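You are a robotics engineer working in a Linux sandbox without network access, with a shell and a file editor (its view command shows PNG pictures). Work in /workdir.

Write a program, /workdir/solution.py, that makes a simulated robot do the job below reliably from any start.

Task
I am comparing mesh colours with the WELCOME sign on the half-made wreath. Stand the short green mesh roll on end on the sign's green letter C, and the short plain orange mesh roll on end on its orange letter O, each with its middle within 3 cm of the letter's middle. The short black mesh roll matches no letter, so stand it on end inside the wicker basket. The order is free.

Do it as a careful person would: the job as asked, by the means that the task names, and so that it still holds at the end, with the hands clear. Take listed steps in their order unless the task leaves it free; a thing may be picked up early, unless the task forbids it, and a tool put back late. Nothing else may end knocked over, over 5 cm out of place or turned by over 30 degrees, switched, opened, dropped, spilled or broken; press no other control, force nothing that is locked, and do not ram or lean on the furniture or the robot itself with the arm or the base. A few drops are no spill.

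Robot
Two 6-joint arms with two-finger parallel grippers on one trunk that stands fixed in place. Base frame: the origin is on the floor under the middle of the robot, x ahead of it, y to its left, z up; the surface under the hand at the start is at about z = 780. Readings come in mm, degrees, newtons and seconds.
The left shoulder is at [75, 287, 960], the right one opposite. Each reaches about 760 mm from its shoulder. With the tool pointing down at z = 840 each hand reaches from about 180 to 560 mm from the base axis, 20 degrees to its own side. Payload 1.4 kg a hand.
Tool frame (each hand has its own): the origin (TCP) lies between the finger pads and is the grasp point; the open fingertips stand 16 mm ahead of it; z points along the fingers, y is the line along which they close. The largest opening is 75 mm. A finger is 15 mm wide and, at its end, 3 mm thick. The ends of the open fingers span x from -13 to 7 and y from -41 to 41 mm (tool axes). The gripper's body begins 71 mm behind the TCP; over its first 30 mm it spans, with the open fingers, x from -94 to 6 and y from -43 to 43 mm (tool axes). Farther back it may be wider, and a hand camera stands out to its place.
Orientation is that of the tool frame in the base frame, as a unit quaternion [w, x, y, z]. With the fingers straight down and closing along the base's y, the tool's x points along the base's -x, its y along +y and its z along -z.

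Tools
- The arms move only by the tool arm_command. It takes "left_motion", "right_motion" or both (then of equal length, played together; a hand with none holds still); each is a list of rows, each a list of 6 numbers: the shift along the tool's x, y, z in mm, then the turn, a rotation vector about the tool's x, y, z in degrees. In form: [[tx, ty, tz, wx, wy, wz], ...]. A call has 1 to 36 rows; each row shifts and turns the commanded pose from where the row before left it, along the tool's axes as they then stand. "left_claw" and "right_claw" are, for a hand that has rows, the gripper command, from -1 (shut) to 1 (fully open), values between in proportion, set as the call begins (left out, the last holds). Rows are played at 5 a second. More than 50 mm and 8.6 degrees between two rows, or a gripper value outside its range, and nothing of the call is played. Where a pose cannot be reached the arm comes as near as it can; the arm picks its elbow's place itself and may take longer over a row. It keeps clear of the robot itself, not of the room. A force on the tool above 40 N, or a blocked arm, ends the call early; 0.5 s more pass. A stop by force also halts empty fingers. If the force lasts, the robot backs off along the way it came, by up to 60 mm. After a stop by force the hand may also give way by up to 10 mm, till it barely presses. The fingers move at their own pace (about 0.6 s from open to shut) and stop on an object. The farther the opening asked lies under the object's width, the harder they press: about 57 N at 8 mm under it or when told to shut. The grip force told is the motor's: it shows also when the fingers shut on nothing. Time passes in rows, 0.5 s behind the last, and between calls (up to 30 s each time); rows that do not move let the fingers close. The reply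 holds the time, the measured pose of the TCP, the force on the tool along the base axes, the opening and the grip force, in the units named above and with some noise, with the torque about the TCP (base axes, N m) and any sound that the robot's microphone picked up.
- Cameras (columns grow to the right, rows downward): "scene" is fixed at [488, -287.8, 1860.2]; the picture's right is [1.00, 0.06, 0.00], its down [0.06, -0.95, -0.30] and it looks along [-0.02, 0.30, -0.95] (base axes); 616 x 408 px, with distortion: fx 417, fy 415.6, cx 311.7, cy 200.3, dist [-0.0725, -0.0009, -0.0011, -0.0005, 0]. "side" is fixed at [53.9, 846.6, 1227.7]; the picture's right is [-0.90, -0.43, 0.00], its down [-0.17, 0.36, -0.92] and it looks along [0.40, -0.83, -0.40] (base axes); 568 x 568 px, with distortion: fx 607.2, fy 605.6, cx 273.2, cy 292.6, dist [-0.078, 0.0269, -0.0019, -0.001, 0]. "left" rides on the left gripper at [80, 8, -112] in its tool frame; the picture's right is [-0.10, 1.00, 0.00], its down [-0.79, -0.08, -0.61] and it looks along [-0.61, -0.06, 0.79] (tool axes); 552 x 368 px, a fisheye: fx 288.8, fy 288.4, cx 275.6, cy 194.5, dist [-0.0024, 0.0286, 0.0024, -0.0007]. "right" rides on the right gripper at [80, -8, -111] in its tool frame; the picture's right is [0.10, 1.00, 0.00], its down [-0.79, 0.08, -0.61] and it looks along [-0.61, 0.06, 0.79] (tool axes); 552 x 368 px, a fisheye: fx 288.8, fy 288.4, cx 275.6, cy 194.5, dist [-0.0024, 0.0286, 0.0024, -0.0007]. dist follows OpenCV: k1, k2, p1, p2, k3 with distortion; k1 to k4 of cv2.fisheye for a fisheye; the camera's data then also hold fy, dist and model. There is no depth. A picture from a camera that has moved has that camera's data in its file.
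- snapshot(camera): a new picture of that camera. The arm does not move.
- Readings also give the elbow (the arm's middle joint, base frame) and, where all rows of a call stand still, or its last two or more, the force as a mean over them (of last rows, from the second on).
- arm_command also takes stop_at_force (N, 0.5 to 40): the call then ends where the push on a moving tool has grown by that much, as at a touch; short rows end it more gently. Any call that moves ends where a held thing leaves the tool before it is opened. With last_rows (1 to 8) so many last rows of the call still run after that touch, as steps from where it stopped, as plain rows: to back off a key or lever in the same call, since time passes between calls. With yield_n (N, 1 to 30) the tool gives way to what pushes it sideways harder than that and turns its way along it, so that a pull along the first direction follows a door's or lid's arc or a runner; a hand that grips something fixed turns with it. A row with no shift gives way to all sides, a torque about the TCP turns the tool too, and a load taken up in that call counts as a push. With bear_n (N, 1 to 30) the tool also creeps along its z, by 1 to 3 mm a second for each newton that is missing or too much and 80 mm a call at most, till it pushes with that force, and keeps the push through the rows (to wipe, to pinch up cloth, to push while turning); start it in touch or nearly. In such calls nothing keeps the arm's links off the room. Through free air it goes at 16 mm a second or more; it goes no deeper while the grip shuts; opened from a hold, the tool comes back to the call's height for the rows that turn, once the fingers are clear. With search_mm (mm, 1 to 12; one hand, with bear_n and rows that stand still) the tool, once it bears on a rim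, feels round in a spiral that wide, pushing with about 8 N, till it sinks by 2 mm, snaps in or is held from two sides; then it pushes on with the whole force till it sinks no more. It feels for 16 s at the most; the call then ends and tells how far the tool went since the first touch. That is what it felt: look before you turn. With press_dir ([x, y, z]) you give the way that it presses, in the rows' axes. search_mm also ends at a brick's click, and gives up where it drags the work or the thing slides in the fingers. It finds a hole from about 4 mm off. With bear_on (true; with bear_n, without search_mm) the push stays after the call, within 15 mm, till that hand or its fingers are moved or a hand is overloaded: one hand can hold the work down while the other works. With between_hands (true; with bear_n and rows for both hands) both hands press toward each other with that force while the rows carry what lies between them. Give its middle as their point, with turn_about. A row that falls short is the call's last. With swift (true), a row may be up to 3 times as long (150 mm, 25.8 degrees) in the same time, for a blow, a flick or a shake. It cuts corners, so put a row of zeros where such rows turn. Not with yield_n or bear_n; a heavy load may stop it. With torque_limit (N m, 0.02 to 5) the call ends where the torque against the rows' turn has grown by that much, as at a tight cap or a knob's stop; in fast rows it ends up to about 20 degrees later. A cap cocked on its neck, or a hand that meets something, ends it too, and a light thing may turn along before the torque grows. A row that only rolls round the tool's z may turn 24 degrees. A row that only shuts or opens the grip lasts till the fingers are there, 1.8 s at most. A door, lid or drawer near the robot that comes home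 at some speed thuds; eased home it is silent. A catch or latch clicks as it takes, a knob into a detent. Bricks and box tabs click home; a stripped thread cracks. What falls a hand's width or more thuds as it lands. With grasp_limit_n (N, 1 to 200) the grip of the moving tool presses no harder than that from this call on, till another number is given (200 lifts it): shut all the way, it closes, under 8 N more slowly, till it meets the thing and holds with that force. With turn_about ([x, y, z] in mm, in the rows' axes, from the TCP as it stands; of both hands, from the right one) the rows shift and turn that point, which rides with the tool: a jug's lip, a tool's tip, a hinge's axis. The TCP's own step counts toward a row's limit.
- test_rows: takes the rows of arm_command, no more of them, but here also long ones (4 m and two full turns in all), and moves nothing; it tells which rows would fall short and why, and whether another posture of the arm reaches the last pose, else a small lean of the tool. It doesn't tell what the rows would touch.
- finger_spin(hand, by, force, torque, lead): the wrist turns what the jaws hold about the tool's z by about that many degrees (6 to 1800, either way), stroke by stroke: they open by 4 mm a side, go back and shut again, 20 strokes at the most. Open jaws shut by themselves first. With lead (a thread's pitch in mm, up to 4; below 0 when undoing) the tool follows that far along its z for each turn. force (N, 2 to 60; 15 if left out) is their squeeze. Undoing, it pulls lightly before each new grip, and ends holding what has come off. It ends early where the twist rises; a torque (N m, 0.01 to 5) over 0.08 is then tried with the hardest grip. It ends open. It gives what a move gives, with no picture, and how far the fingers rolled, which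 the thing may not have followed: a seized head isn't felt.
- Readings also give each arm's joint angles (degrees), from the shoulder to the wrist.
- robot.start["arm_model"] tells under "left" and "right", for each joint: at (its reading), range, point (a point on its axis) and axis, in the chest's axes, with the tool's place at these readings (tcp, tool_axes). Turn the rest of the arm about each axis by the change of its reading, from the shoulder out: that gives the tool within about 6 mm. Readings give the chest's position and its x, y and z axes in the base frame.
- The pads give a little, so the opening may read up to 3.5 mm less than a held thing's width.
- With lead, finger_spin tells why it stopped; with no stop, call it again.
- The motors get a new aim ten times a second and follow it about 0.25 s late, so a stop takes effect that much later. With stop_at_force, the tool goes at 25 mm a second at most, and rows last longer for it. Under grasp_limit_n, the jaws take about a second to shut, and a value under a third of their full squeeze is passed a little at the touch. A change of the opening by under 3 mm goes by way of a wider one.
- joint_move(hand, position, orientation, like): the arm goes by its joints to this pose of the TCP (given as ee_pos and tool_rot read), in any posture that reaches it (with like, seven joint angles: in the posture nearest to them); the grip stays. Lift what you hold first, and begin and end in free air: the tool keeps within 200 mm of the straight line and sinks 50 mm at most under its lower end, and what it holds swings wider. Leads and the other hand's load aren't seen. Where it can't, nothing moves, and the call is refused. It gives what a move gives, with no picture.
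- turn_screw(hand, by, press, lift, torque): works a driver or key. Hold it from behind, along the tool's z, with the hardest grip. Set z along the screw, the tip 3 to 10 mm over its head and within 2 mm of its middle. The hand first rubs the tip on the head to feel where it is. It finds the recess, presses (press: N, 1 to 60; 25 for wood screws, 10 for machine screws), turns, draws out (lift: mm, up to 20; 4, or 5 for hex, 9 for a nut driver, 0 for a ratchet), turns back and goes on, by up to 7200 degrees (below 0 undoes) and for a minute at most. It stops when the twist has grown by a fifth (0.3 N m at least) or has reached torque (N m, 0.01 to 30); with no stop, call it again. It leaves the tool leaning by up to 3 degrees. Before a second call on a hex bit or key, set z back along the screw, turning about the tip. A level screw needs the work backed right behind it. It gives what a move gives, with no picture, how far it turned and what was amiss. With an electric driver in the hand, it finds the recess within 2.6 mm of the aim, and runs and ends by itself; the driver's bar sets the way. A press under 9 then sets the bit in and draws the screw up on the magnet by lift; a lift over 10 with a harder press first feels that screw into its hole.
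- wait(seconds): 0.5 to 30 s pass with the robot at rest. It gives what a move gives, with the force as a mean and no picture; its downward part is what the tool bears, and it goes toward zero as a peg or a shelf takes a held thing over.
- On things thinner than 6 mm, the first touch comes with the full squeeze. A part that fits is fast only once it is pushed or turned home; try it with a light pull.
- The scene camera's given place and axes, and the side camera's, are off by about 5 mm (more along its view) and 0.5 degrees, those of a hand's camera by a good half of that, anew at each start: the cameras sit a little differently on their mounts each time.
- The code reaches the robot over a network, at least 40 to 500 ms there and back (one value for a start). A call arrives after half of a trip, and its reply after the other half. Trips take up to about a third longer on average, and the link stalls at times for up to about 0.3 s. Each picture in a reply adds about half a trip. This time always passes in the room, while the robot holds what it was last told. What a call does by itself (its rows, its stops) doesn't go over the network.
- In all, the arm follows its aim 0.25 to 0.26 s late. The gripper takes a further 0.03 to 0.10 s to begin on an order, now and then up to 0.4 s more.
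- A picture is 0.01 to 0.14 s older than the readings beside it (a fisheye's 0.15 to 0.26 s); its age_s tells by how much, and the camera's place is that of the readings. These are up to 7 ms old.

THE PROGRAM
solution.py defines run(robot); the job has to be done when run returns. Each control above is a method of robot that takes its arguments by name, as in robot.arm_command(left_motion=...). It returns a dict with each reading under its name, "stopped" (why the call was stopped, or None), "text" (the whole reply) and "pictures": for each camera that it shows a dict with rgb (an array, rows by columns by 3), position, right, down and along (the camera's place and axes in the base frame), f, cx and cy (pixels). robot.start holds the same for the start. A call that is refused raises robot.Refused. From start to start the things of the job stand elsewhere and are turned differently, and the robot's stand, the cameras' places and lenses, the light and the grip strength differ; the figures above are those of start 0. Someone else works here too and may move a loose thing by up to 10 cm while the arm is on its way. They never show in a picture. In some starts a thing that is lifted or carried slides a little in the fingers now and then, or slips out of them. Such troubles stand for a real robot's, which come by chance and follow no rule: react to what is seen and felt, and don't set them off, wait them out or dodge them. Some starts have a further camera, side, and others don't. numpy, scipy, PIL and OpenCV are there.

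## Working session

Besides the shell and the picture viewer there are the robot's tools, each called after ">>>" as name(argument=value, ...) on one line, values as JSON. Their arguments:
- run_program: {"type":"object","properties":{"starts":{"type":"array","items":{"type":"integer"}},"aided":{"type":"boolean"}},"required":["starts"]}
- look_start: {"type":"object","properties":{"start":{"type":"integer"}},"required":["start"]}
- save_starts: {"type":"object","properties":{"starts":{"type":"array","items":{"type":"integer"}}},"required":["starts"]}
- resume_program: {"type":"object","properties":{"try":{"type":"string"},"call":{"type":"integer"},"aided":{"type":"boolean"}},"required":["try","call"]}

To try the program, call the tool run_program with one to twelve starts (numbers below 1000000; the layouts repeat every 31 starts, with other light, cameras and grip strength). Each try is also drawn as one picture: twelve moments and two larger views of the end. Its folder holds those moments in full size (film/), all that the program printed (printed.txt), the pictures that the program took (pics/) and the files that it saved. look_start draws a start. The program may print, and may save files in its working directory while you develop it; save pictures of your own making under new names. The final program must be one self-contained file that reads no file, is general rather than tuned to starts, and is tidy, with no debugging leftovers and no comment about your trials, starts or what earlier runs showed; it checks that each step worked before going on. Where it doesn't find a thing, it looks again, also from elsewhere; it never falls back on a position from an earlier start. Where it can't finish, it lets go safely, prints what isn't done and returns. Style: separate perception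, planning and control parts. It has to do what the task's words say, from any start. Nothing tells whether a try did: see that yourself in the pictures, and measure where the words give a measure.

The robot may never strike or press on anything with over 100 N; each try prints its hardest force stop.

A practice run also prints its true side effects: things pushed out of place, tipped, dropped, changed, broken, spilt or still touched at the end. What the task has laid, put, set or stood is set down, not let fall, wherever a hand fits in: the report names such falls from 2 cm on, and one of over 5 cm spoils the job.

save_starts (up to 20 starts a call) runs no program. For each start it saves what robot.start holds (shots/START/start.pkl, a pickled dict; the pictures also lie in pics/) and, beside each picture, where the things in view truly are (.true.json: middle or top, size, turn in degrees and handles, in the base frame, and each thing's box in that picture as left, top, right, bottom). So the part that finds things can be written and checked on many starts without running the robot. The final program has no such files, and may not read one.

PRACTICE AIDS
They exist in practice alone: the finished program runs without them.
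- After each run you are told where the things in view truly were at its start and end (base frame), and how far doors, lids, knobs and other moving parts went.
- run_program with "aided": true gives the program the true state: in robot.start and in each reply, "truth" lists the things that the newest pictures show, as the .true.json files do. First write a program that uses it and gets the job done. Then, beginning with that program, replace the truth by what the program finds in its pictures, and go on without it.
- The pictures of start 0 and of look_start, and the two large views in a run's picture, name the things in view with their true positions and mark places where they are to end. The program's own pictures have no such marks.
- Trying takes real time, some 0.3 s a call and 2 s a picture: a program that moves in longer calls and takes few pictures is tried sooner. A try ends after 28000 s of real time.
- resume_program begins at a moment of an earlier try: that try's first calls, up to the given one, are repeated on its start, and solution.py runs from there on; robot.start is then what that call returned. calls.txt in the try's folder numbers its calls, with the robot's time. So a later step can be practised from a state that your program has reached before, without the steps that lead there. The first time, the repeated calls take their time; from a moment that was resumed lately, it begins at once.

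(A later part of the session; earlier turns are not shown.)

```bash
cd /workdir && cat parts/1b_things.py parts/1c_eyes.py
```

```text
# --------------------------------------------------------------------------------------
# Perception: the rolls and the basket. A guess is a row of numbers: centre and axis for
# a roll; x, y and yaw for the basket. Slack is how far off a guess may be and still count.
# --------------------------------------------------------------------------------------

FILLET, CORE_RADIUS = 5.0, 14.2
SHEEN = 2.0         # the mesh's colour fades this far inside a roll's outline
ROLL_SLACKS = (9, 7, 5, 4, 4)
LABEL_REACH = 53.0  # the label lies within this distance of a roll's centre


def likeness(picture_tones, kind):
    """How much each pixel looks like a colour of mesh, or like wicker, from 0 to 1."""
    brightness, red, yellow = cv2.split(picture_tones)
    shade = np.percentile(brightness, 75) - brightness
    if kind == "green":
        return ramp(0.58 * yellow - 0.81 * red, 0.1, 0.3)
    if kind == "orange":
        return ramp(red, 0.36, 0.52) * ramp(yellow, 0.25, 0.45)
    if kind == "black":
        return ramp(shade, 0.6, 1.1) * ramp(cv2.blur(yellow, (5, 5)), 0.4, 0.25)
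    grain = cv2.medianBlur(cv2.blur(np.abs(brightness - cv2.medianBlur(brightness, 5)), (3, 3)), 5)
    straw = ramp(np.hypot(red - 0.28, 0.7 * yellow - 0.3), 0.24, 0.14)
    return ramp(grain, 0.015, 0.045) * cv2.blur(straw, (5, 5))


def climb(evidence, start, spread, slacks):
    """The guess near a start with the most evidence, and that evidence.

    Samples ever closer round the best guesses. Each row of the spread is a usual error of the start.
    """
    random = np.random.default_rng(0)
    best = 1.3 * random.normal(size=(400, len(spread)))
    for slack in slacks:
        steps = random.multivariate_normal(best.mean(0), 1.4 * np.cov(best.T), 400)
        scores = evidence(start + steps @ spread, slack) - 0.004 * norm(steps) ** 2
        best = steps[np.argsort(scores)[-40:]]
    found = start + best.mean(0) @ spread
    return found, evidence(found[None], slacks[-1])[0]


def locate(evidence, guesses, known, spread_at, slacks, enough):
    """The guess that the evidence points to, or None. A known place stands unless another is clearly better."""
    scores = np.concatenate([evidence(part, slacks[0]) for part in np.array_split(guesses, len(guesses) // 2000 + 1)])
    found = []
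    for _ in range(4):
        start = guesses[scores.argmax()]
        scores[norm(guesses[:, :3] - start[:3]) < 40] = -np.inf
        found.append(climb(evidence, start, spread_at(start), slacks))
    best, score = max(found, key=lambda item: item[1])
    DBG.append(found)
    if known is not None:
        near, near_score = climb(evidence, known, spread_at(known) / 2, slacks)
        DBG[-1] = found + [(near, near_score)]
        if near_score > max(enough / 3, (score - enough / 2) / 1.5) and norm(near[:2] - known[:2]) < 3 * slacks[-1]:
            return known
    return best if score > enough else None


def places_to_search(step, known, radius):
    """A grid of places within the arms' reach, and within a radius of a known one."""
    xy = lattice(380, 900, step).reshape(-1, 2) + TABLE_MIDDLE
    wanted = np.min([norm(xy - Chain(hand).base[:2]) for hand in HANDS], 0) < 820
    return xy[wanted if known is None or np.isinf(radius) else norm(xy - known[:2]) < radius]


def facing_frames(guesses, eye):
    """Rolls' own axes (rows: toward the eye, sideways, lengthways), and the eye's distance and height in them."""
    axes, to_eye = unit(guesses[:, 3:]), eye - guesses[:, :3]
    side = unit(np.cross(axes, to_eye))
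    frames = np.stack([np.cross(side, axes), side, axes], 1)
    own = frames @ to_eye[..., None]
    return frames, own[:, 0], own[:, 2]


def roll_outlines(guesses, eye, density):
    """Points on the outlines of rolls as seen from a place, and the normals there."""
    sides, ends = (np.linspace(-1, 1, 2 * count * density + 1)[1::2] for count in (10, 7))
    across, along = np.array([(s, t) for s in (-1, 1) for t in sides] + [(s, t) for t in (-1, 1) for s in ends]).T
    along = along * (ROLL_LENGTH / 2 - FILLET)
    frames, distance, height = facing_frames(guesses, eye)
    graze = np.arccos(ROLL_RADIUS / np.maximum(distance, ROLL_RADIUS))
    around = np.where((height - along) * along > 0, np.pi - across * (np.pi - graze), across * graze)
    outward = np.stack([np.cos(around), np.sin(around)], -1)
    normals = unit(at_height(outward, (ROLL_RADIUS - distance * outward[..., 0]) / (height - along + 1e-9)))
    points = at_height((ROLL_RADIUS - FILLET) * outward, along) + FILLET * normals
    return guesses[:, None, :3] + points @ frames, normals @ frames


def end_face(view, image, guesses):
    """How much the nearer end of rolls shows the mesh's colour, and a pale core round a dark hole."""
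    frames, distance, height = facing_frames(guesses, view.camera.position)
    circle = turn(2, np.arange(0, 360, 45.0))[:, :2, 0] @ frames[:, :2]
    middle = (guesses[:, :3] + np.copysign(ROLL_LENGTH / 2, height) * frames[:, 2])[:, None]
    hole, core, mesh = (view.sample(image, middle + radius * circle) for radius in (8, CORE_RADIUS, 21))
    facing = ramp((np.abs(height) - ROLL_LENGTH / 2) / np.hypot(distance, height), 0.15, 0.8)
    return np.nan_to_num(facing * [mesh[..., 0], np.clip(3 * (core - hole)[..., 1], -1, 1)]).mean(-1)


def roll_evidence(views, colour, guesses, slack):
    """How much the views show a roll of this colour at each guess: up to about 1 a view."""
    total = 0
    for view in views:
        image = view.features(colour)
        depth = np.maximum(slack, 1.2 * view.pixel_size(guesses[:, :3]))[:, None, None]
        points, normals = roll_outlines(guesses, view.camera.position, 1)
        inside, outside = (view.sample(image, points + (side - SHEEN) * normals) for side in (-depth, depth))
        step = np.nan_to_num(inside - outside)
        face, core = end_face(view, image, guesses)
        coloured = ramp(np.nan_to_num(inside[..., 0]).mean(1) + face, 0.1, 0.5)
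        shape = ramp(norm(step[..., 1:] * [1, 2, 2]), 0.05, 0.35).mean(1) + face + core
        total += step[..., 0].mean(1) + 0.3 * coloured * shape - 0.15 * np.isfinite(inside[..., 0]).mean(1)
    return total


def resting_spread(guess):
    """The usual errors of a guess at a roll that stands or lies."""
    return np.diag([8, 8, 3.5, 0.012, 0.012, 0] if abs(guess[5]) > 0.9 else [8, 8, 3, 0.15, 0.15, 0.04])


def resting_guesses(world, xy, axis):
    height = ROLL_LENGTH / 2 if axis[2] else ROLL_RADIUS
    return np.hstack([at_height(xy, world.surface_z(xy) + height), np.tile(axis, (len(xy), 1))])


def follow_roll(world, views, colour, radius):
    """Bring the place of one of the job's rolls up to date, standing or lying, and tell whether it shows."""
    known = world.rolls[colour].guess if colour in world.rolls else None
    guesses = [resting_guesses(world, places_to_search(10, known, radius), UP)]
    guesses += [resting_guesses(world, places_to_search(18, known, radius), turn(2, heading)[:, 0])
                for heading in np.arange(0, 180, 22.5)]
    found = locate(partial(roll_evidence, views, colour), np.vstack(guesses), known, resting_spread, ROLL_SLACKS, 0.8)
    if found is not None:
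        world.rolls[colour] = Roll.of(found)
    return found is not None


def core_evidence(view, xy):
    """How much the view shows the dark hole in a standing roll's top over a fine grid, up to 1."""
    radius = norm(lattice(25, 25, 2.5))
    disc, pattern = np.float32(radius < 24), np.float32(ramp(radius, 10, 15))
    pattern = disc * (pattern - pattern[radius < 24].mean())
    image = view.sample(view.tones + view.veil, at_height(xy, TABLE_Z + ROLL_LENGTH))[..., 0]
    hidden, image = np.float32(np.isnan(image)), np.nan_to_num(image)
    hidden, mean, square = (cv2.filter2D(part, -1, disc / disc.sum()) for part in (hidden, image, image ** 2))
    contrast = np.sqrt((square - mean ** 2 + 0.01) * disc.sum() * (pattern ** 2).sum())
    match = cv2.filter2D(image, -1, pattern) / contrast * (hidden < 0.002)
    return cv2.blur(cv2.dilate(ramp(match, 0.55, 0.85), np.ones((9, 9))), (5, 5))


def follow_spare_roll(world, views):
    """Bring up to date the place of the white roll, which matters only as it is in the way to the sign."""
    known = world.rolls.get("white")
    hulls = [roll.hull for roll in world.without("white").rolls.values()]
    hulls.append(world.sign.points(CORNERS * SIGN_HALF, SIGN_Z))
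    xy = lattice(130, 130, 2.5) + known.centre[:2] if known else lattice(340, 900, 2.5) + TABLE_MIDDLE
    scores = sum(core_evidence(view.without(hulls), xy) for view in views)
    scores *= xy[..., 0] < world.sign.origin[0] - 160
    enough = 1.2 + 1.5 * scores[len(xy) // 2, len(xy) // 2] if known else 0.6
    DBG.append([(xy, scores.max()), (scores, enough)])
    if scores.max() > enough:
        world.rolls["white"] = Roll.on_end(xy.reshape(-1, 2)[scores.argmax()], TABLE_Z)


def colour_cover(view, image, guesses, slack):
    """How well outlines enclose a colour, up to 1. It may be missing where the label can be."""
    points, normals = roll_outlines(guesses, view.camera.position, 2)
    depths = slack * np.resize([0.3, 1.0, 0.6, 1.4], points.shape[1])[:, None]
    inside, outside = (view.sample(image, points + (side - SHEEN) * normals)[..., 0] for side in (-depths, depths))
    due = np.where(norm(points - guesses[:, None, :3]) < LABEL_REACH, 0.3, 1)
    fits = 1 - due * (1 - inside) - 1.2 * outside
    return np.nansum(fits, 1) / (np.isfinite(fits).sum(1) + 1)


def snap_to_edges(view, image, guess, spread):
    """Fit a guess to the sharp edges that run close along its outline."""
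    offsets, run = np.linspace(-9, 6, 101), 8
    (points,), (normals,) = roll_outlines(guess[None], view.camera.position, run)
    bands = view.sample(image, points[:, None] + offsets[:, None] * normals[:, None])
    bands, points, normals = (part.reshape(-1, run, *part.shape[1:]).mean(1) for part in (bands, points, normals))
    slope = np.nan_to_num(norm(np.gradient(bands[..., 1:], offsets, axis=1))) * view.pixel_size(points)[:, None]
    inside, outside = (np.nan_to_num([np.interp(offsets + depth, offsets, band) for band in bands[..., 0]])
                       for depth in (-3.6, 0.9))
    inside[norm(points - guess[:3]) < LABEL_REACH] *= 0.2
    edges = (slope == maximum_filter1d(slope, 7)) * ramp(slope, 0.005, 0.14) * (1 - outside)
    levers = np.hstack([normals, ((points - guess[:3]) @ guess[3:])[:, None] * normals])

    def evidence(guesses, slack):
        pulls = (edges[:, None] * np.exp(-((offsets - offsets[:, None]) / slack) ** 2)).max(-1)
        pulls += (inside - outside) / 3
        return np.mean([np.interp((guesses - guess) @ lever, offsets, pull) for lever, pull in zip(levers, pulls)], 0)

    return climb(evidence, guess, spread, (2.5, 2, 1.5, 1.2, 1, 0.8, 0.6, 0.6))[0]


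def fit_roll(view, colour, expected):
    """A resting roll's exact place in a close view, or None if it does not show about where expected."""
    coloured = likeness(view.tones, colour) * np.nan_to_num(view.veil[..., 0] + 1, nan=0.5)
    image = np.float32(np.dstack([coloured, cv2.GaussianBlur(view.tones, (0, 0), 0.7)]))
    spread = resting_spread(expected.guess)
    guess, _ = climb(partial(colour_cover, view, image), expected.guess, spread, (10, 8, 6, 5, 4, 3))
    for share in (0.7, 0.4):
        guess = snap_to_edges(view, image, guess, share * spread)
    DBG.append(colour_cover(view, image, guess[None], 4)[0])
    return Roll.of(guess) if colour_cover(view, image, guess[None], 4)[0] > 0.3 else None


def weave(view):
    """An image of the fine pattern of light and dark, such as the mesh has."""
    fine, coarse = (cv2.GaussianBlur(view.tones[..., 0], (0, 0), blur) for blur in (2, 7))
    return np.clip(fine - coarse, -0.15, 0.15) + view.veil[..., 0]


class Hold:
    """Follows a held roll's slides by its pattern. All places and views are in tool axes."""

    def __init__(self, grip, view):
        own = np.random.default_rng(0).normal(size=(3000, 3)) * [1, 1, 1.6]
        own /= np.maximum(norm(own[:, :2]) / ROLL_RADIUS, np.abs(own[:, 2]) / (ROLL_LENGTH / 2))[:, None]
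        on_end = np.isclose(np.abs(own[:, 2:]), ROLL_LENGTH / 2)
        axes = swing(UP, grip.axis).T
        points, normals = grip.centre + own @ axes, unit(own * np.where(on_end, UP, 1 - UP)) @ axes
        (pattern,) = view.sample(weave(view), points[None])
        shown = np.isfinite(pattern) & ((unit(view.camera.position - points) * normals).sum(1) > 0.35)
        self.first_grip, self.points, self.pattern = grip, points[shown][:500], pattern[shown][:500]
        self.ways = np.array([grip.axis, np.cross([0, 1, 0], grip.axis)])
        self.slide = np.zeros(3)    # along the roll, across it, and the pivot between the fingers

    @property
    def grip(self):
        pivot = turn(1, self.slide[2])
        return Roll(pivot @ self.first_grip.centre + self.slide[:2] @ self.ways, pivot @ self.first_grip.axis)

    def update(self, view):
        image, pattern = weave(view), self.pattern

        def matches(slides):
            seen = view.sample(image, self.points @ turn(1, -slides[:, 2]) + (slides[:, :2] @ self.ways)[:, None])
            due = (np.isfinite(seen) + 1) @ pattern ** 2 / 2
            return unit(np.nan_to_num(seen)) @ pattern / np.sqrt(due + 1e-9)

        slides = np.array(list(product(np.arange(-39, 40, 1.5), range(-9, 10, 3), range(-21, 22, 3))))
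        for step in (1, 0.4):
            slides = slides[matches(slides).argmax()] + step * cube(3)
        best = slides[matches(slides).argmax()]
        score, old_score = matches(np.array([best, self.slide]))
        DBG.append((best, score, old_score))
        if score > max(0.5, old_score + 0.15):
            self.slide = best


def basket_evidence(views, guesses, slack):
    """How much the views show wicker inside the basket's outline and none round it: up to 1 a view."""
    halves = np.array([BASKET_RIM_HALF, BASKET_FOOT_HALF])[:, None, None] - [[16, 0], [0, 16]]
    xy = guesses[:, None, :2] + (halves * CORNERS[:, None]).reshape(-1, 2) @ turn(2, -guesses[:, 2])[:, :2, :2]
    corners = at_height(xy, np.repeat([BASKET_RIM_Z, TABLE_Z], 8))
    spokes = np.float32(turn(2, np.arange(0, 360, 6.0))[:, :2, 0])
    total = 0
    for view in views:
        pixels = view.camera.pixels(corners)
        middle = pixels.mean(1, keepdims=True)
        extents = ((pixels - middle) @ spokes.T).max(1, keepdims=True)
        radii = 1 / (spokes[::2] @ spokes.T / (extents + 1e-6)).max(-1, keepdims=True)
        depth = 1 + slack / view.pixel_size(corners.mean(1))[:, None, None]
        core, inside, outside = (read(view.features("wicker"), middle + radius * spokes[::2])[..., 0]
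                                 for radius in (radii / 2, radii - depth, radii + depth))
        total += np.nan_to_num((core + 2 * inside) / 3 - outside).mean(1)
    return total


def follow_basket(world, views, radius):
    """Bring the basket's place up to date, and tell whether it shows."""
    known = None if world.basket is None else np.append(world.basket.origin, world.basket.yaw)
    guesses = np.vstack([at_height(places_to_search(25, known, radius), yaw) for yaw in range(0, 180, 20)])
    found = locate(partial(basket_evidence, views), guesses, known, lambda _: np.diag([20, 20, 15]),
                   (25, 18, 12, 9, 9), 0.7)
    if found is not None:
        world.basket = Frame(found[:2], found[2])
    return found is not None


# --------------------------------------------------------------------------------------
# Perception: the cameras together, calibrated on the sign
# --------------------------------------------------------------------------------------

@dataclass
class Shot:
    """A picture, with each arm's joint angles and opening when it was taken."""
    name: str
    rgb: np.ndarray
    postures: dict


@dataclass
class Rig:
    """The arms' kinematics and the cameras: the hands' in tool axes, fixed ones in the base frame."""
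    chains: dict
    cameras: dict

    def camera(self, shot):
        if shot.name not in HANDS:
            return self.cameras[shot.name]
        places, _, tool = self.chains[shot.name].links(shot.postures[shot.name][0])
        return self.cameras[shot.name].moved(places[-1], tool)

    def view(self, shot):
        return View(shot.rgb, self.camera(shot), [hull for hand, posture in shot.postures.items()
                                                  for hull in self.chains[hand].hulls(*posture)])

    def corrected(self, errors):
        """The rig with errors, nine for each camera or its arm, given in units of their usual size."""
        rig = Rig({}, dict(self.cameras))
        for (name, camera), error in zip(self.cameras.items(), errors.reshape(-1, 9)):
            if name in HANDS:
                rig.chains[name] = Chain(name, error[3:] * [0.6, 0.25, 0.25, 2.5, 2, 2], error[:3] * [8, 8, 4])
            else:
                rotation = Rotation.from_rotvec(0.5 * error[3:6], degrees=True).as_matrix()
                rig.cameras[name] = Camera(camera.lens, camera.position + 7 * error[:3], rotation @ camera.axes)
        return rig


def fit_mount(mount, pictures):
    """Shift a hand camera (in tool axes) so that the open fingers show where they are."""
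    corners = np.array([[-60, 37.5, -62], [-17, 37.5, 1], [7, 37.5, 16], [7, 38.8, 16], [6, 47.4, -20]])
    outward = np.repeat([[0, -1, 0], [0, -1, 0], [0.8, 0, 0.6], [0, 1, 0]], [8, 3, 2, 8], 0)
    outline = np.vstack([np.linspace(a, b, count + 2)[1:-1]
                         for a, b, count in zip(corners, corners[1:], [8, 3, 2, 8])])
    outline, outward = (np.vstack([part, part * [1, -1, 1]]) for part in (outline, outward))
    brightness = np.mean([tones(rgb)[..., 0] for rgb in pictures], 0)
    for step in (1.2, 0.25):
        shifts = step * cube(10)
        outside, inside = (cv2.remap(brightness, mount.pixels(outline + side * outward - shifts[:, None]),
                                     None, cv2.INTER_LINEAR) for side in (0.7, -0.7))
        mount = mount.moved(shifts[(outside - inside).mean(1).argmax()])
    return mount


def fit_rig(given, sign, sightings):
    """The rig and the sign's frame that best explain sightings (shot, letters, rays to them)."""

    def misfits(x):
        rig, frame = given.corrected(x[3:]), Frame(x[:2], x[2])
        misses = [rig.camera(shot).rays(frame.points(letters, SIGN_Z)) - rays for shot, letters, rays in sightings]
        return np.append(np.arcsinh(np.degrees(np.vstack(misses)) / 0.4), x[3:])

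    start = np.append([*sign.origin, sign.yaw], np.zeros(9 * len(given.cameras)))
    x = least_squares(misfits, start, x_scale="jac", ftol=1e-4).x
    return given.corrected(x[3:]), Frame(x[:2], x[2])


def fit_to_sign(given, sign, shots):
    """The true rig and sign from pictures of the sign and a rough guess at it, or None."""
    rig = given = replace(given, cameras={
        name: fit_mount(camera, [shot.rgb for shot in shots if shot.name == name]) if name in HANDS else camera
        for name, camera in given.cameras.items()})
    for rough in (True, True, False, False):
        sightings, agreeing = [], []
        for shot in shots:
            view = rig.view(shot)
            if rough:
                view.camera = turn_to_sign(view, sign)
            numbers, points = sight_letters(view, sign, 20)
            if len(numbers) >= 3:
                rays, due = view.camera.rays(points), view.camera.rays(sign.points(LETTERS[numbers], SIGN_Z))
                sightings.append((shot, LETTERS[numbers], rays))
                agreeing += [shot.name] * int(np.degrees(np.median(norm(rays - due))) < 0.7)
        if not sightings:
            return None
        rig, sign = fit_rig(given, sign, sightings)
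    return (rig, sign) if all(agreeing.count(hand) >= 3 for hand in HANDS) else None


class Eyes:
    """Takes pictures and keeps the picture of the world up to date."""

    def __init__(self, link, arms):
        self.link, self.arms = link, arms
        cameras = {name: Camera.of(picture) for name, picture in link.readings["pictures"].items()}
        for hand in HANDS:
            back = Rotation.from_quat(np.roll(link.readings[f"{hand}_tool_rot"], -1)).as_matrix().T
            cameras[hand] = cameras[hand].moved(-back @ link.readings[f"{hand}_ee_pos"], back)
        self.rig = Rig({hand: arm.chain for hand, arm in arms.items()}, cameras)
        self.first_shots = [self.shot(name, link.readings) for name in HANDS]

    def shot(self, name, reply):
        return Shot(name, reply["pictures"][name]["rgb"],
                    {hand: (arm.joints, arm.width) for hand, arm in self.arms.items()})

    def shoot(self, *names):
        """New pictures of these cameras, or of all, once the arms have come to rest."""
        self.link.call("wait", seconds=0.5)
        return [self.shot(name, self.link.call("snapshot", camera=name)) for name in names or self.rig.cameras]

    def views(self, shots):
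        return [self.rig.view(shot) for shot in shots]

    def spot_sign(self, shots):
        score, sign = search_sign(self.views(shots), Frame(TABLE_MIDDLE + [85, 0], 0), 600, 180)
        return sign if score > SIGN_SHOWS else None

    def survey(self, world, shots, radius=np.inf):
        """Search for each thing this far from where it was, and tell which of the job's do not show."""
        views = self.views(shots)
        seen = {"sign": follow_sign(world, views), "basket": follow_basket(world, views, radius)}
        for colour in ERRANDS:
            if np.isinf(radius) or colour in world.rolls:
                seen[colour] = follow_roll(world, views, colour, radius)
        follow_spare_roll(world, views)
        return [name for name, shows in seen.items() if not shows]

    def glance(self, world):
        """Follow what has been moved a little. What the arm hides is taken to be where it was."""
        self.survey(world, self.shoot(), 130)

    def close_up(self, arm, colour, expected):
        """The roll as a hand's camera sees it from close by, or None if it is not about there."""
        return fit_roll(self.rig.view(*self.shoot(arm.hand)), colour, expected)

    def view_of_fingers(self, arm):
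        """A new view of a hand's camera, in tool axes."""
        view = self.rig.view(*self.shoot(arm.hand))
        view.camera = self.rig.cameras[arm.hand]
        return view
```

```bash
cd /workdir && cat parts/2_planning.py
```

```text
# --------------------------------------------------------------------------------------
# Planning
# --------------------------------------------------------------------------------------

GRIP_DEPTH = 30.0        # the TCP's distance from the roll's upper end
GRIP_AHEAD = 5.0         # the roll's axis lies this far ahead of the TCP
GRIP_PITCHES = {6: 2.0, 10: 0.5, 15: 0.0, 25: 0.0, 35: 0.5, 45: 0.3, 55: 0.0, 65: 0.0, 80: 0.3,
                100: 1.0, 115: 1.0, 130: 1.0, 150: 1.0, -45: 1.0, -30: 1.0, -10: 1.0}    # with costs
HOVER = 62.0             # from a grasp up to where the fingers are clear of the roll
LIFT = 32.0              # a carried roll's height over what it passes
ROOMY, TIGHT = 45.0, 6.0    # clearances that cost nothing, and that are just allowed
LETTER_SPREAD = 11.0     # each roll keeps this far off its letter's middle, for the fingers' sake
LETTER_AIM, LETTER_ACCEPT = 22.0, 26.0
CLEAR_Z = TABLE_Z + 190  # with the TCP this high, a steep hand passes over everything
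# Polar poses (see Space.polar) of the left hand, with the bearing counted from the sign's.
SIGN_VIEWS = np.array([[400, 30, 1030, 20, -30, 75], [650, 15, 1030, -20, 30, 35],
                       [600, -15, 1030, 40, -30, 45], [400, -30, 1070, 20, 30, 55]], float)
AWKWARD = 14.0           # beyond this cost a roll is rather moved in two steps


def beyond(*excesses):
    """Signed distance to a box or cylinder, from the excess over its half size in each direction."""
    return (np.sqrt(sum(np.maximum(e, 0) ** 2 for e in excesses))
            + np.minimum(np.maximum.reduce(excesses), 0))


def block_distance(xy, z, half, top):
    return beyond(np.abs(xy[..., 0]) - half[0], np.abs(xy[..., 1]) - half[1], z - top)


def roll_distance(roll, points):
    offset = points - roll.centre
    along = offset @ roll.axis
    across = np.sqrt(np.maximum(norm(offset) ** 2 - along ** 2, 0))
    return beyond(across - ROLL_RADIUS, np.abs(along) - ROLL_LENGTH / 2)


def basket_wall_distance(basket, points):
    z = points[..., 2]
    flare = np.clip((z - TABLE_Z) / (BASKET_RIM_Z - TABLE_Z), 0, 1)[..., None]
    half = BASKET_FOOT_HALF + flare * (BASKET_RIM_HALF - BASKET_FOOT_HALF)
    corner = 25.0
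    excess = np.abs(basket.to_own(points)) - half + corner
    outside = beyond(excess[..., 0], excess[..., 1]) - corner
    return beyond(np.abs(outside + BASKET_WALL / 2) - BASKET_WALL / 2, z - BASKET_RIM_Z)


class Space:
    """The room that one arm has among the things, the trunk and the other arm."""

    def __init__(self, chain, world, other_arm):
        self.chain, self.world = chain, world
        centres, radii = other_arm
        self.other_centres, self.other_radii = centres[::3], radii[::3] + 20

    def clearance(self, q, load=None):
        """The least gap in each posture. Gaps to surfaces of well-known height count for more."""
        world = self.world
        points, radii = self.chain.balls(q, OPEN_WIDTH if load is None else 2 * ROLL_RADIUS, load)
        xy, z = points[..., :2], points[..., 2]
        gaps = [(1.5, z - TABLE_Z - 2),
                (1.3, beyond(np.abs(xy[..., 0] - 57) - 118, np.abs(xy[..., 1]) - 420, np.abs(z - 865) - 30)),
                (1.0, norm(xy - [-30, 0]) - 30),
                (1.5, np.where(radii < Chain.ARM_RADIUS, norm(xy - self.chain.base[:2]) - 60, np.inf))]
        gaps += [(1.0, roll_distance(roll, points)) for roll in world.rolls.values()]
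        if world.basket is not None:
            gaps.append((1.2, basket_wall_distance(world.basket, points)))
        if world.sign is not None:
            own = world.sign.to_own(points)
            gaps.append((1.5, block_distance(own, z, SIGN_HALF, SIGN_Z)))
            gaps.append((1.5, block_distance(own, z, [170, 112], SIGN_Z - 8)))    # wire frame
            gaps.append((1.0, block_distance(own - [-175, 135], z, [105, 95], TABLE_Z + 110)))    # curls
        gaps += [(1.0, norm(points - c) - r) for c, r in zip(self.other_centres, self.other_radii)]
        return np.min([weight * (gap - radii).min(-1) for weight, gap in gaps], 0)

    def rate(self, poses, load=None):
        """Joint angles, margins to their limits and clearances (-inf out of reach) of poses."""
        q, margin = self.chain.joints(poses)
        clearance = np.full(margin.shape, -np.inf)
        if (margin >= 0).any():
            clearance[margin >= 0] = self.clearance(q[margin >= 0], load)
        return q, margin, clearance

    def admits(self, grasp):
        """Whether the hand can come down to a grasp without touching anything else."""
        q, margin = self.chain.joints(np.array([grasp, self.above(grasp, HOVER)]))
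        return margin.min() > -Chain.LEEWAY and self.clearance(q).min() > TIGHT / 2

    def above(self, poses, height):
        """The poses raised, and drawn back or tilted up as little as the arm's reach needs."""
        poses = raised(poses, height)
        back = unit(self.chain.base[:2] - poses[..., :2])
        for _ in range(8 + int(height) // 6):
            q, _ = self.chain.joints(poses)
            poses[..., :2] += 2.5 * back * (q[..., 2:3] < Chain.LOWEST[2] + 0.5)
            poses[..., 5] -= 1.5 * (q[..., 3] > Chain.HIGHEST[3] - 1)
        return poses

    def polar(self, poses):
        """Poses as radius and bearing from the shoulder, with the heading against the bearing."""
        out = poses.copy()
        xy = poses[..., :2] - self.chain.base[:2]
        out[..., 0], out[..., 1] = norm(xy), atan2(xy[..., 1], xy[..., 0])
        out[..., 3] = wrap(poses[..., 3] - out[..., 1])
        return out

    def cartesian(self, polar):
        out = polar.copy()
        out[..., :2] = self.chain.base[:2] + polar[..., :1] * turn(2, polar[..., 1])[..., :2, 0]
        out[..., 3] = polar[..., 3] + polar[..., 1]
        return out

    def route(self, start, goal, load=None):
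        """The cheapest way between two poses as (poses, cost), or None.

        Cost grows with length, with nearness to things, and with the height of a carried roll.
        """
        postures = np.clip(self.chain.joints(np.array([start, goal]))[0], Chain.LOWEST + 0.3, Chain.HIGHEST - 0.3)
        ends, end_clearance = self.polar(self.chain.pose(postures)), self.clearance(postures, load).min()
        random = np.random.default_rng(0)
        for count in (0, 36, 80):
            nodes = np.vstack([ends, self.waypoints(ends, count, random)]) if count else ends
            first, second = np.triu_indices(len(nodes), 1)
            lengths = travel(self.cartesian(nodes[first]), self.cartesian(nodes[second])) + 1
            steps = np.ceil(lengths / 20).astype(int) + 1
            edge = np.repeat(np.arange(len(steps)), steps)
            share = (np.arange(len(edge)) - (np.cumsum(steps) - steps)[edge] + 0.5) / steps[edge]
            polar = nodes[first][edge] + share[:, None] * (nodes[second] - nodes[first])[edge]
            _, _, clearance = self.rate(self.cartesian(polar), load)
            if not count and clearance.min() < min(end_clearance - 2, ROOMY):
                continue
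            toll = 1 + 3 * crowding(clearance, min(TIGHT, end_clearance - 2))
            if load is not None:
                toll += np.maximum(polar[:, 2] - ends[:, 2].min(), 0) / 40
            graph = np.zeros((len(nodes), len(nodes)))
            graph[first, second] = np.bincount(edge, toll) * lengths / steps + 30
            costs, previous = dijkstra(graph, directed=False, indices=1, return_predecessors=True)
            if np.isfinite(costs[0]):
                way, node = [ends[:1]], 0
                while node != 1:
                    way.append(np.linspace(nodes[node], nodes[previous[node]], 41)[1:])
                    node = previous[node]
                return self.cartesian(np.vstack(way)), costs[0]
        return None

    def waypoints(self, ends, count, random):
        """Polar poses over both ends of a way, and scattered round the line between them."""
        over = [self.polar(self.above(self.cartesian(ends), height)) for height in (45, 90, 140)]
        share = random.uniform(0, 1, (count, 3))[:, [0, 0, 0, 1, 2, 2]]
        scattered = ends[0] + share * (ends[1] - ends[0])
        scattered += random.normal(0, [70, 15, 0, 20, 0, 0], (count, 6))
        scattered[::2, 2] += random.uniform(0, 170, len(scattered[::2]))
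        nodes = np.vstack(over + [scattered])
        return nodes[self.chain.joints(self.cartesian(nodes))[1] >= 0]

    def best_grasps(self, rolls, grip):
        """For each of the rolls, the cost and the pose of the best way to hold it with this grip."""
        spins = turn(2, np.arange(-180, 180, 6.0)) @ swing(grip.axis, UP)
        spins = np.concatenate([spins, turn(0, 180.0) @ spins])
        axes = np.array([swing(UP, roll.axis) for roll in rolls])[:, None] @ spins
        poses = as_pose(np.array([roll.centre for roll in rolls])[:, None] - axes @ grip.centre, axes)
        q, _, clearance = self.rate(poses)
        fine = clearance > TIGHT
        if fine.any():
            clearance[fine] = np.minimum(clearance[fine], self.rate(self.above(poses[fine], HOVER))[2])
        margins = np.minimum(q - Chain.LOWEST, Chain.HIGHEST - q)
        costs = crowding(clearance, TIGHT) + (q[..., 4] / 60) ** 2 + (q[..., 5] / 90) ** 2
        costs += (ramp(margins, 8, 0) ** 2).sum(-1) + (poses[..., 4] / 15) ** 2
        best = costs.argmin(1)
        return costs.min(1), poses[np.arange(len(rolls)), best]

    def look_pose(self, grasp):
        """A pose over a grasp, clear of all standing rolls, from which the hand sees the place."""
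        pose = grasp.copy()
        pose[2], pose[5] = CLEAR_Z, np.clip(pose[5], 45, 90)
        return self.above(raised(pose, -150), 150)

    def sign_views(self, place):
        """Poses from which the hand sees a far place, with the wrist turned in different ways."""
        side = self.chain.side
        polar = SIGN_VIEWS * [1, side, 1, side, side, 1]
        polar[:, 1] += atan2(*(place - self.chain.base[:2])[::-1])
        return self.cartesian(polar)


def crowding(clearance, least):
    """The cost of passing so near to something."""
    return np.where(clearance > least, (np.clip(ROOMY - clearance, 0, 60) / 16) ** 3, np.inf)


def travel(start, end):
    """About how far the parts of the hand move between poses."""
    return norm(end[..., :3] - start[..., :3]) + 2.5 * norm(wrap(end[..., 3:] - start[..., 3:]))


def nominal_grip(pitch):
    """A standing roll, in the axes of a tool that holds it at this pitch."""
    roll = Roll(np.array([GRIP_AHEAD, 0, GRIP_DEPTH - ROLL_LENGTH / 2]), UP)
    return roll.in_tool(np.array([0, 0, 0, 0, 0, pitch], float))


GRIPS = [(nominal_grip(pitch), cost) for pitch, cost in GRIP_PITCHES.items()]


def pose_for(grip, roll, near):
    """The pose closest to `near` in which a roll held as `grip` comes to be where `roll` is."""
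    axes = tool_axes(near)
    held_axis = axes @ grip.axis
    axes = swing(held_axis, roll.axis * np.sign(held_axis @ roll.axis)) @ axes
    return as_pose(roll.centre - axes @ grip.centre, axes)


def is_done(world, colour):
    roll = world.rolls.get(colour)
    if roll is None or not roll.stands:
        return False
    if colour == "black":
        return world.basket is not None and (
            np.abs(world.basket.to_own(roll.centre)) < BASKET_FOOT_HALF - ROLL_RADIUS).all()
    return world.sign is not None and (
        norm(world.sign.to_own(roll.centre) - LETTER_OF[colour]) < LETTER_ACCEPT)


def free_of_rolls(world, spots, gap):
    """Which of these places for a roll keep the gap to all others."""
    points = np.array([[spot.centre + t * spot.axis for t in (-45, 0, 45)] for spot in spots])
    free = np.ones(len(spots), bool)
    for roll in world.rolls.values():
        free &= roll_distance(roll, points).min(1) > ROLL_RADIUS + gap
    return free


def goal_spots(world, colour):
    """The places where a roll may end, and their costs."""
    if colour == "black":
        own = lattice(45, 15, 15).reshape(-1, 2)
        costs = norm(own / [30, 15]) ** 2
        spots = [Roll.on_end(xy, BASKET_FLOOR_Z) for xy in world.basket.to_base(own)]
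    else:
        letter = LETTER_OF[colour]
        outward = np.sign(letter[0] - np.mean(list(LETTER_OF.values()), 0)[0])
        middle = world.sign.to_base(letter)
        inward = unit(min((Chain(hand).base[:2] - middle for hand in HANDS), key=norm))
        spots, costs = [], []
        # A letter at the end of the arm's reach is met a little short, or with the foot first.
        for spread, short, tilt in product(LETTER_SPREAD - np.arange(0, 9, 4), range(0, 22, 3), (0, 2, 4, 6)):
            if np.hypot(spread, short) <= LETTER_AIM:
                axis = np.append(np.sin(np.radians(tilt)) * inward, np.cos(np.radians(tilt)))
                xy = world.sign.to_base(letter + [outward * spread, -short])
                spots.append(Roll.on_end(xy, SIGN_Z, axis))
                costs.append(((LETTER_SPREAD - spread) / 2.5) ** 2 + (short / 5) ** 2 + (tilt / 2.5) ** 2)
    return spots, np.where(free_of_rolls(world.without(colour), spots, 12), costs, np.inf)


def staging_spots(world, roll):
    """Free places to put a roll down and take it anew: between the things, so on the table."""
    taken = [(world.sign, SIGN_HALF + 20)] + [(world.basket, BASKET_RIM_HALF)] * (world.basket is not None)
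    corners = [other.centre[:2] for other in (roll, *world.rolls.values())]
    corners += [*world.sign.to_base(SIGN_HALF * [[1, -1], [-1, -1]]), *(frame.origin for frame, _ in taken)]
    xy = np.mean(corners, 0) + lattice(400, 600, 50).reshape(-1, 2)
    xy = xy[Delaunay(corners).find_simplex(xy) >= 0]
    for frame, half in taken:
        xy = xy[(np.abs(frame.to_own(xy)) > half + (70 if roll.stands else 110)).any(1)]
    spots = [Roll.on_end(p, TABLE_Z) for p in xy]
    if not roll.stands:
        spots += [Roll.lying(p, TABLE_Z, heading) for p in xy[::2] for heading in (0, 45, 90, 135)]
    free = free_of_rolls(world, spots, 50) if spots else []
    return [spot for spot, is_free in zip(spots, free) if is_free]


@dataclass
class Transfer:
    """One roll, taken by one hand and put down at a spot."""
    cost: float
    colour: str
    hand: str
    grip: Roll
    pick: np.ndarray
    place: np.ndarray
    spot: Roll
    to_goal: bool = True


def carry_height(world, roll):
    """How far a roll is lifted off its place, or held over it, at the ends of its way."""
    in_basket = world.surface_z(roll.centre) == BASKET_FLOOR_Z
    return LIFT + in_basket * (BASKET_RIM_Z - BASKET_FLOOR_Z)


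def transfers(spaces, colour, roll, spots, spot_costs):
    """The best transfer to any of the spots, for each hand and grip that allows one."""
    for hand, space in spaces.items():
        for grip, grip_cost in GRIPS:
            (pick_cost,), (pick,) = space.best_grasps([roll], grip)
            if np.isfinite(pick_cost):
                costs, places = space.best_grasps(spots, grip)
                costs += spot_costs + pick_cost + grip_cost
                i = costs.argmin()
                if np.isfinite(costs[i]):
                    yield Transfer(costs[i], colour, hand, grip, pick, places[i], spots[i])


def onward_costs(spaces, starts, spots, spot_costs):
    """For each start, the cost of the best transfer from there to any of the spots."""
    best = np.full(len(starts), np.inf)
    for space in spaces.values():
        for grip, grip_cost in GRIPS:
            place_cost = (space.best_grasps(spots, grip)[0] + spot_costs).min()
            if np.isfinite(place_cost):
                best = np.minimum(best, space.best_grasps(starts, grip)[0] + place_cost + grip_cost)
    return best


def best_carried(world, spaces, candidates):
    """Of the cheapest candidates, the best one with its way from pick to place counted in."""
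    best = None
    for plan in sorted(candidates, key=lambda plan: plan.cost)[:4]:
        if best is not None and plan.cost + 3 > best.cost:
            break
        space = spaces[plan.hand]
        found = space.route(space.above(plan.pick, carry_height(world, world.rolls[plan.colour])),
                            space.above(plan.place, carry_height(world, plan.spot)),
                            plan.grip)
        if found is not None and (best is None or plan.cost + found[1] / 400 < best.cost):
            best = replace(plan, cost=plan.cost + found[1] / 400)
    return best


def plan_transfer(world, spaces, colour):
    """The next transfer for a roll: to its goal, or else to a place from which it can get there."""
    roll = world.rolls[colour]
    spots, spot_costs = goal_spots(world, colour)
    best = best_carried(world, spaces, transfers(spaces, colour, roll, spots, spot_costs))
    stages = staging_spots(world.without(colour), roll) if best is None or best.cost > AWKWARD else []
    if stages:
        costs = onward_costs(spaces, stages, spots, spot_costs) + AWKWARD / 2
        staged = best_carried(world, spaces, transfers(spaces, colour, roll, stages, costs))
        if best is None or (staged is not None and staged.cost < best.cost):
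            best = staged and replace(staged, to_goal=False)
    return best


def amend(plan, space, anywhere):
    """A transfer under way, fitted to the present grip and world. Failing that, to any free place."""
    world, origin = space.world, plan.grip.from_tool(plan.pick)
    free = [origin, *staging_spots(world, origin)]
    choices = [goal_spots(world, plan.colour) if plan.to_goal else ([plan.spot], 0),
               (free, [norm(spot.centre - origin.centre) / 100 for spot in free])]
    for spots, spot_costs in choices[anywhere:]:
        costs, places = space.best_grasps(spots, plan.grip)
        costs += spot_costs
        if np.isfinite(costs.min()):
            return replace(plan, place=places[costs.argmin()], spot=spots[costs.argmin()])
    raise Trouble(f"there is no free place for the {plan.colour} roll")


def placing_cost(world, spaces, colour):
    spots, spot_costs = goal_spots(world, colour)
    return min((space.best_grasps(spots, grip)[0] + spot_costs).min()
               for space in spaces.values() for grip, _ in GRIPS)


def choose_transfer(world, colours, spaces_in):
    """The transfer to do next: an easy one that does not block the way to the other letter."""
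    rated = []
    for colour in colours:
        plan = plan_transfer(world, spaces_in(world.without(colour)), colour)
        if plan is None:
            continue
        rating = plan.cost
        for other in set(colours) & set(LETTER_OF) - {colour} if colour in LETTER_OF else ():
            after = replace(world, rolls={**world.rolls, colour: plan.spot})
            rating += min(placing_cost(after, spaces_in(after.without(other)), other), 100) - 3
        rated.append((rating, plan))
    return min(rated, key=lambda item: item[0])[1] if rated else None
```

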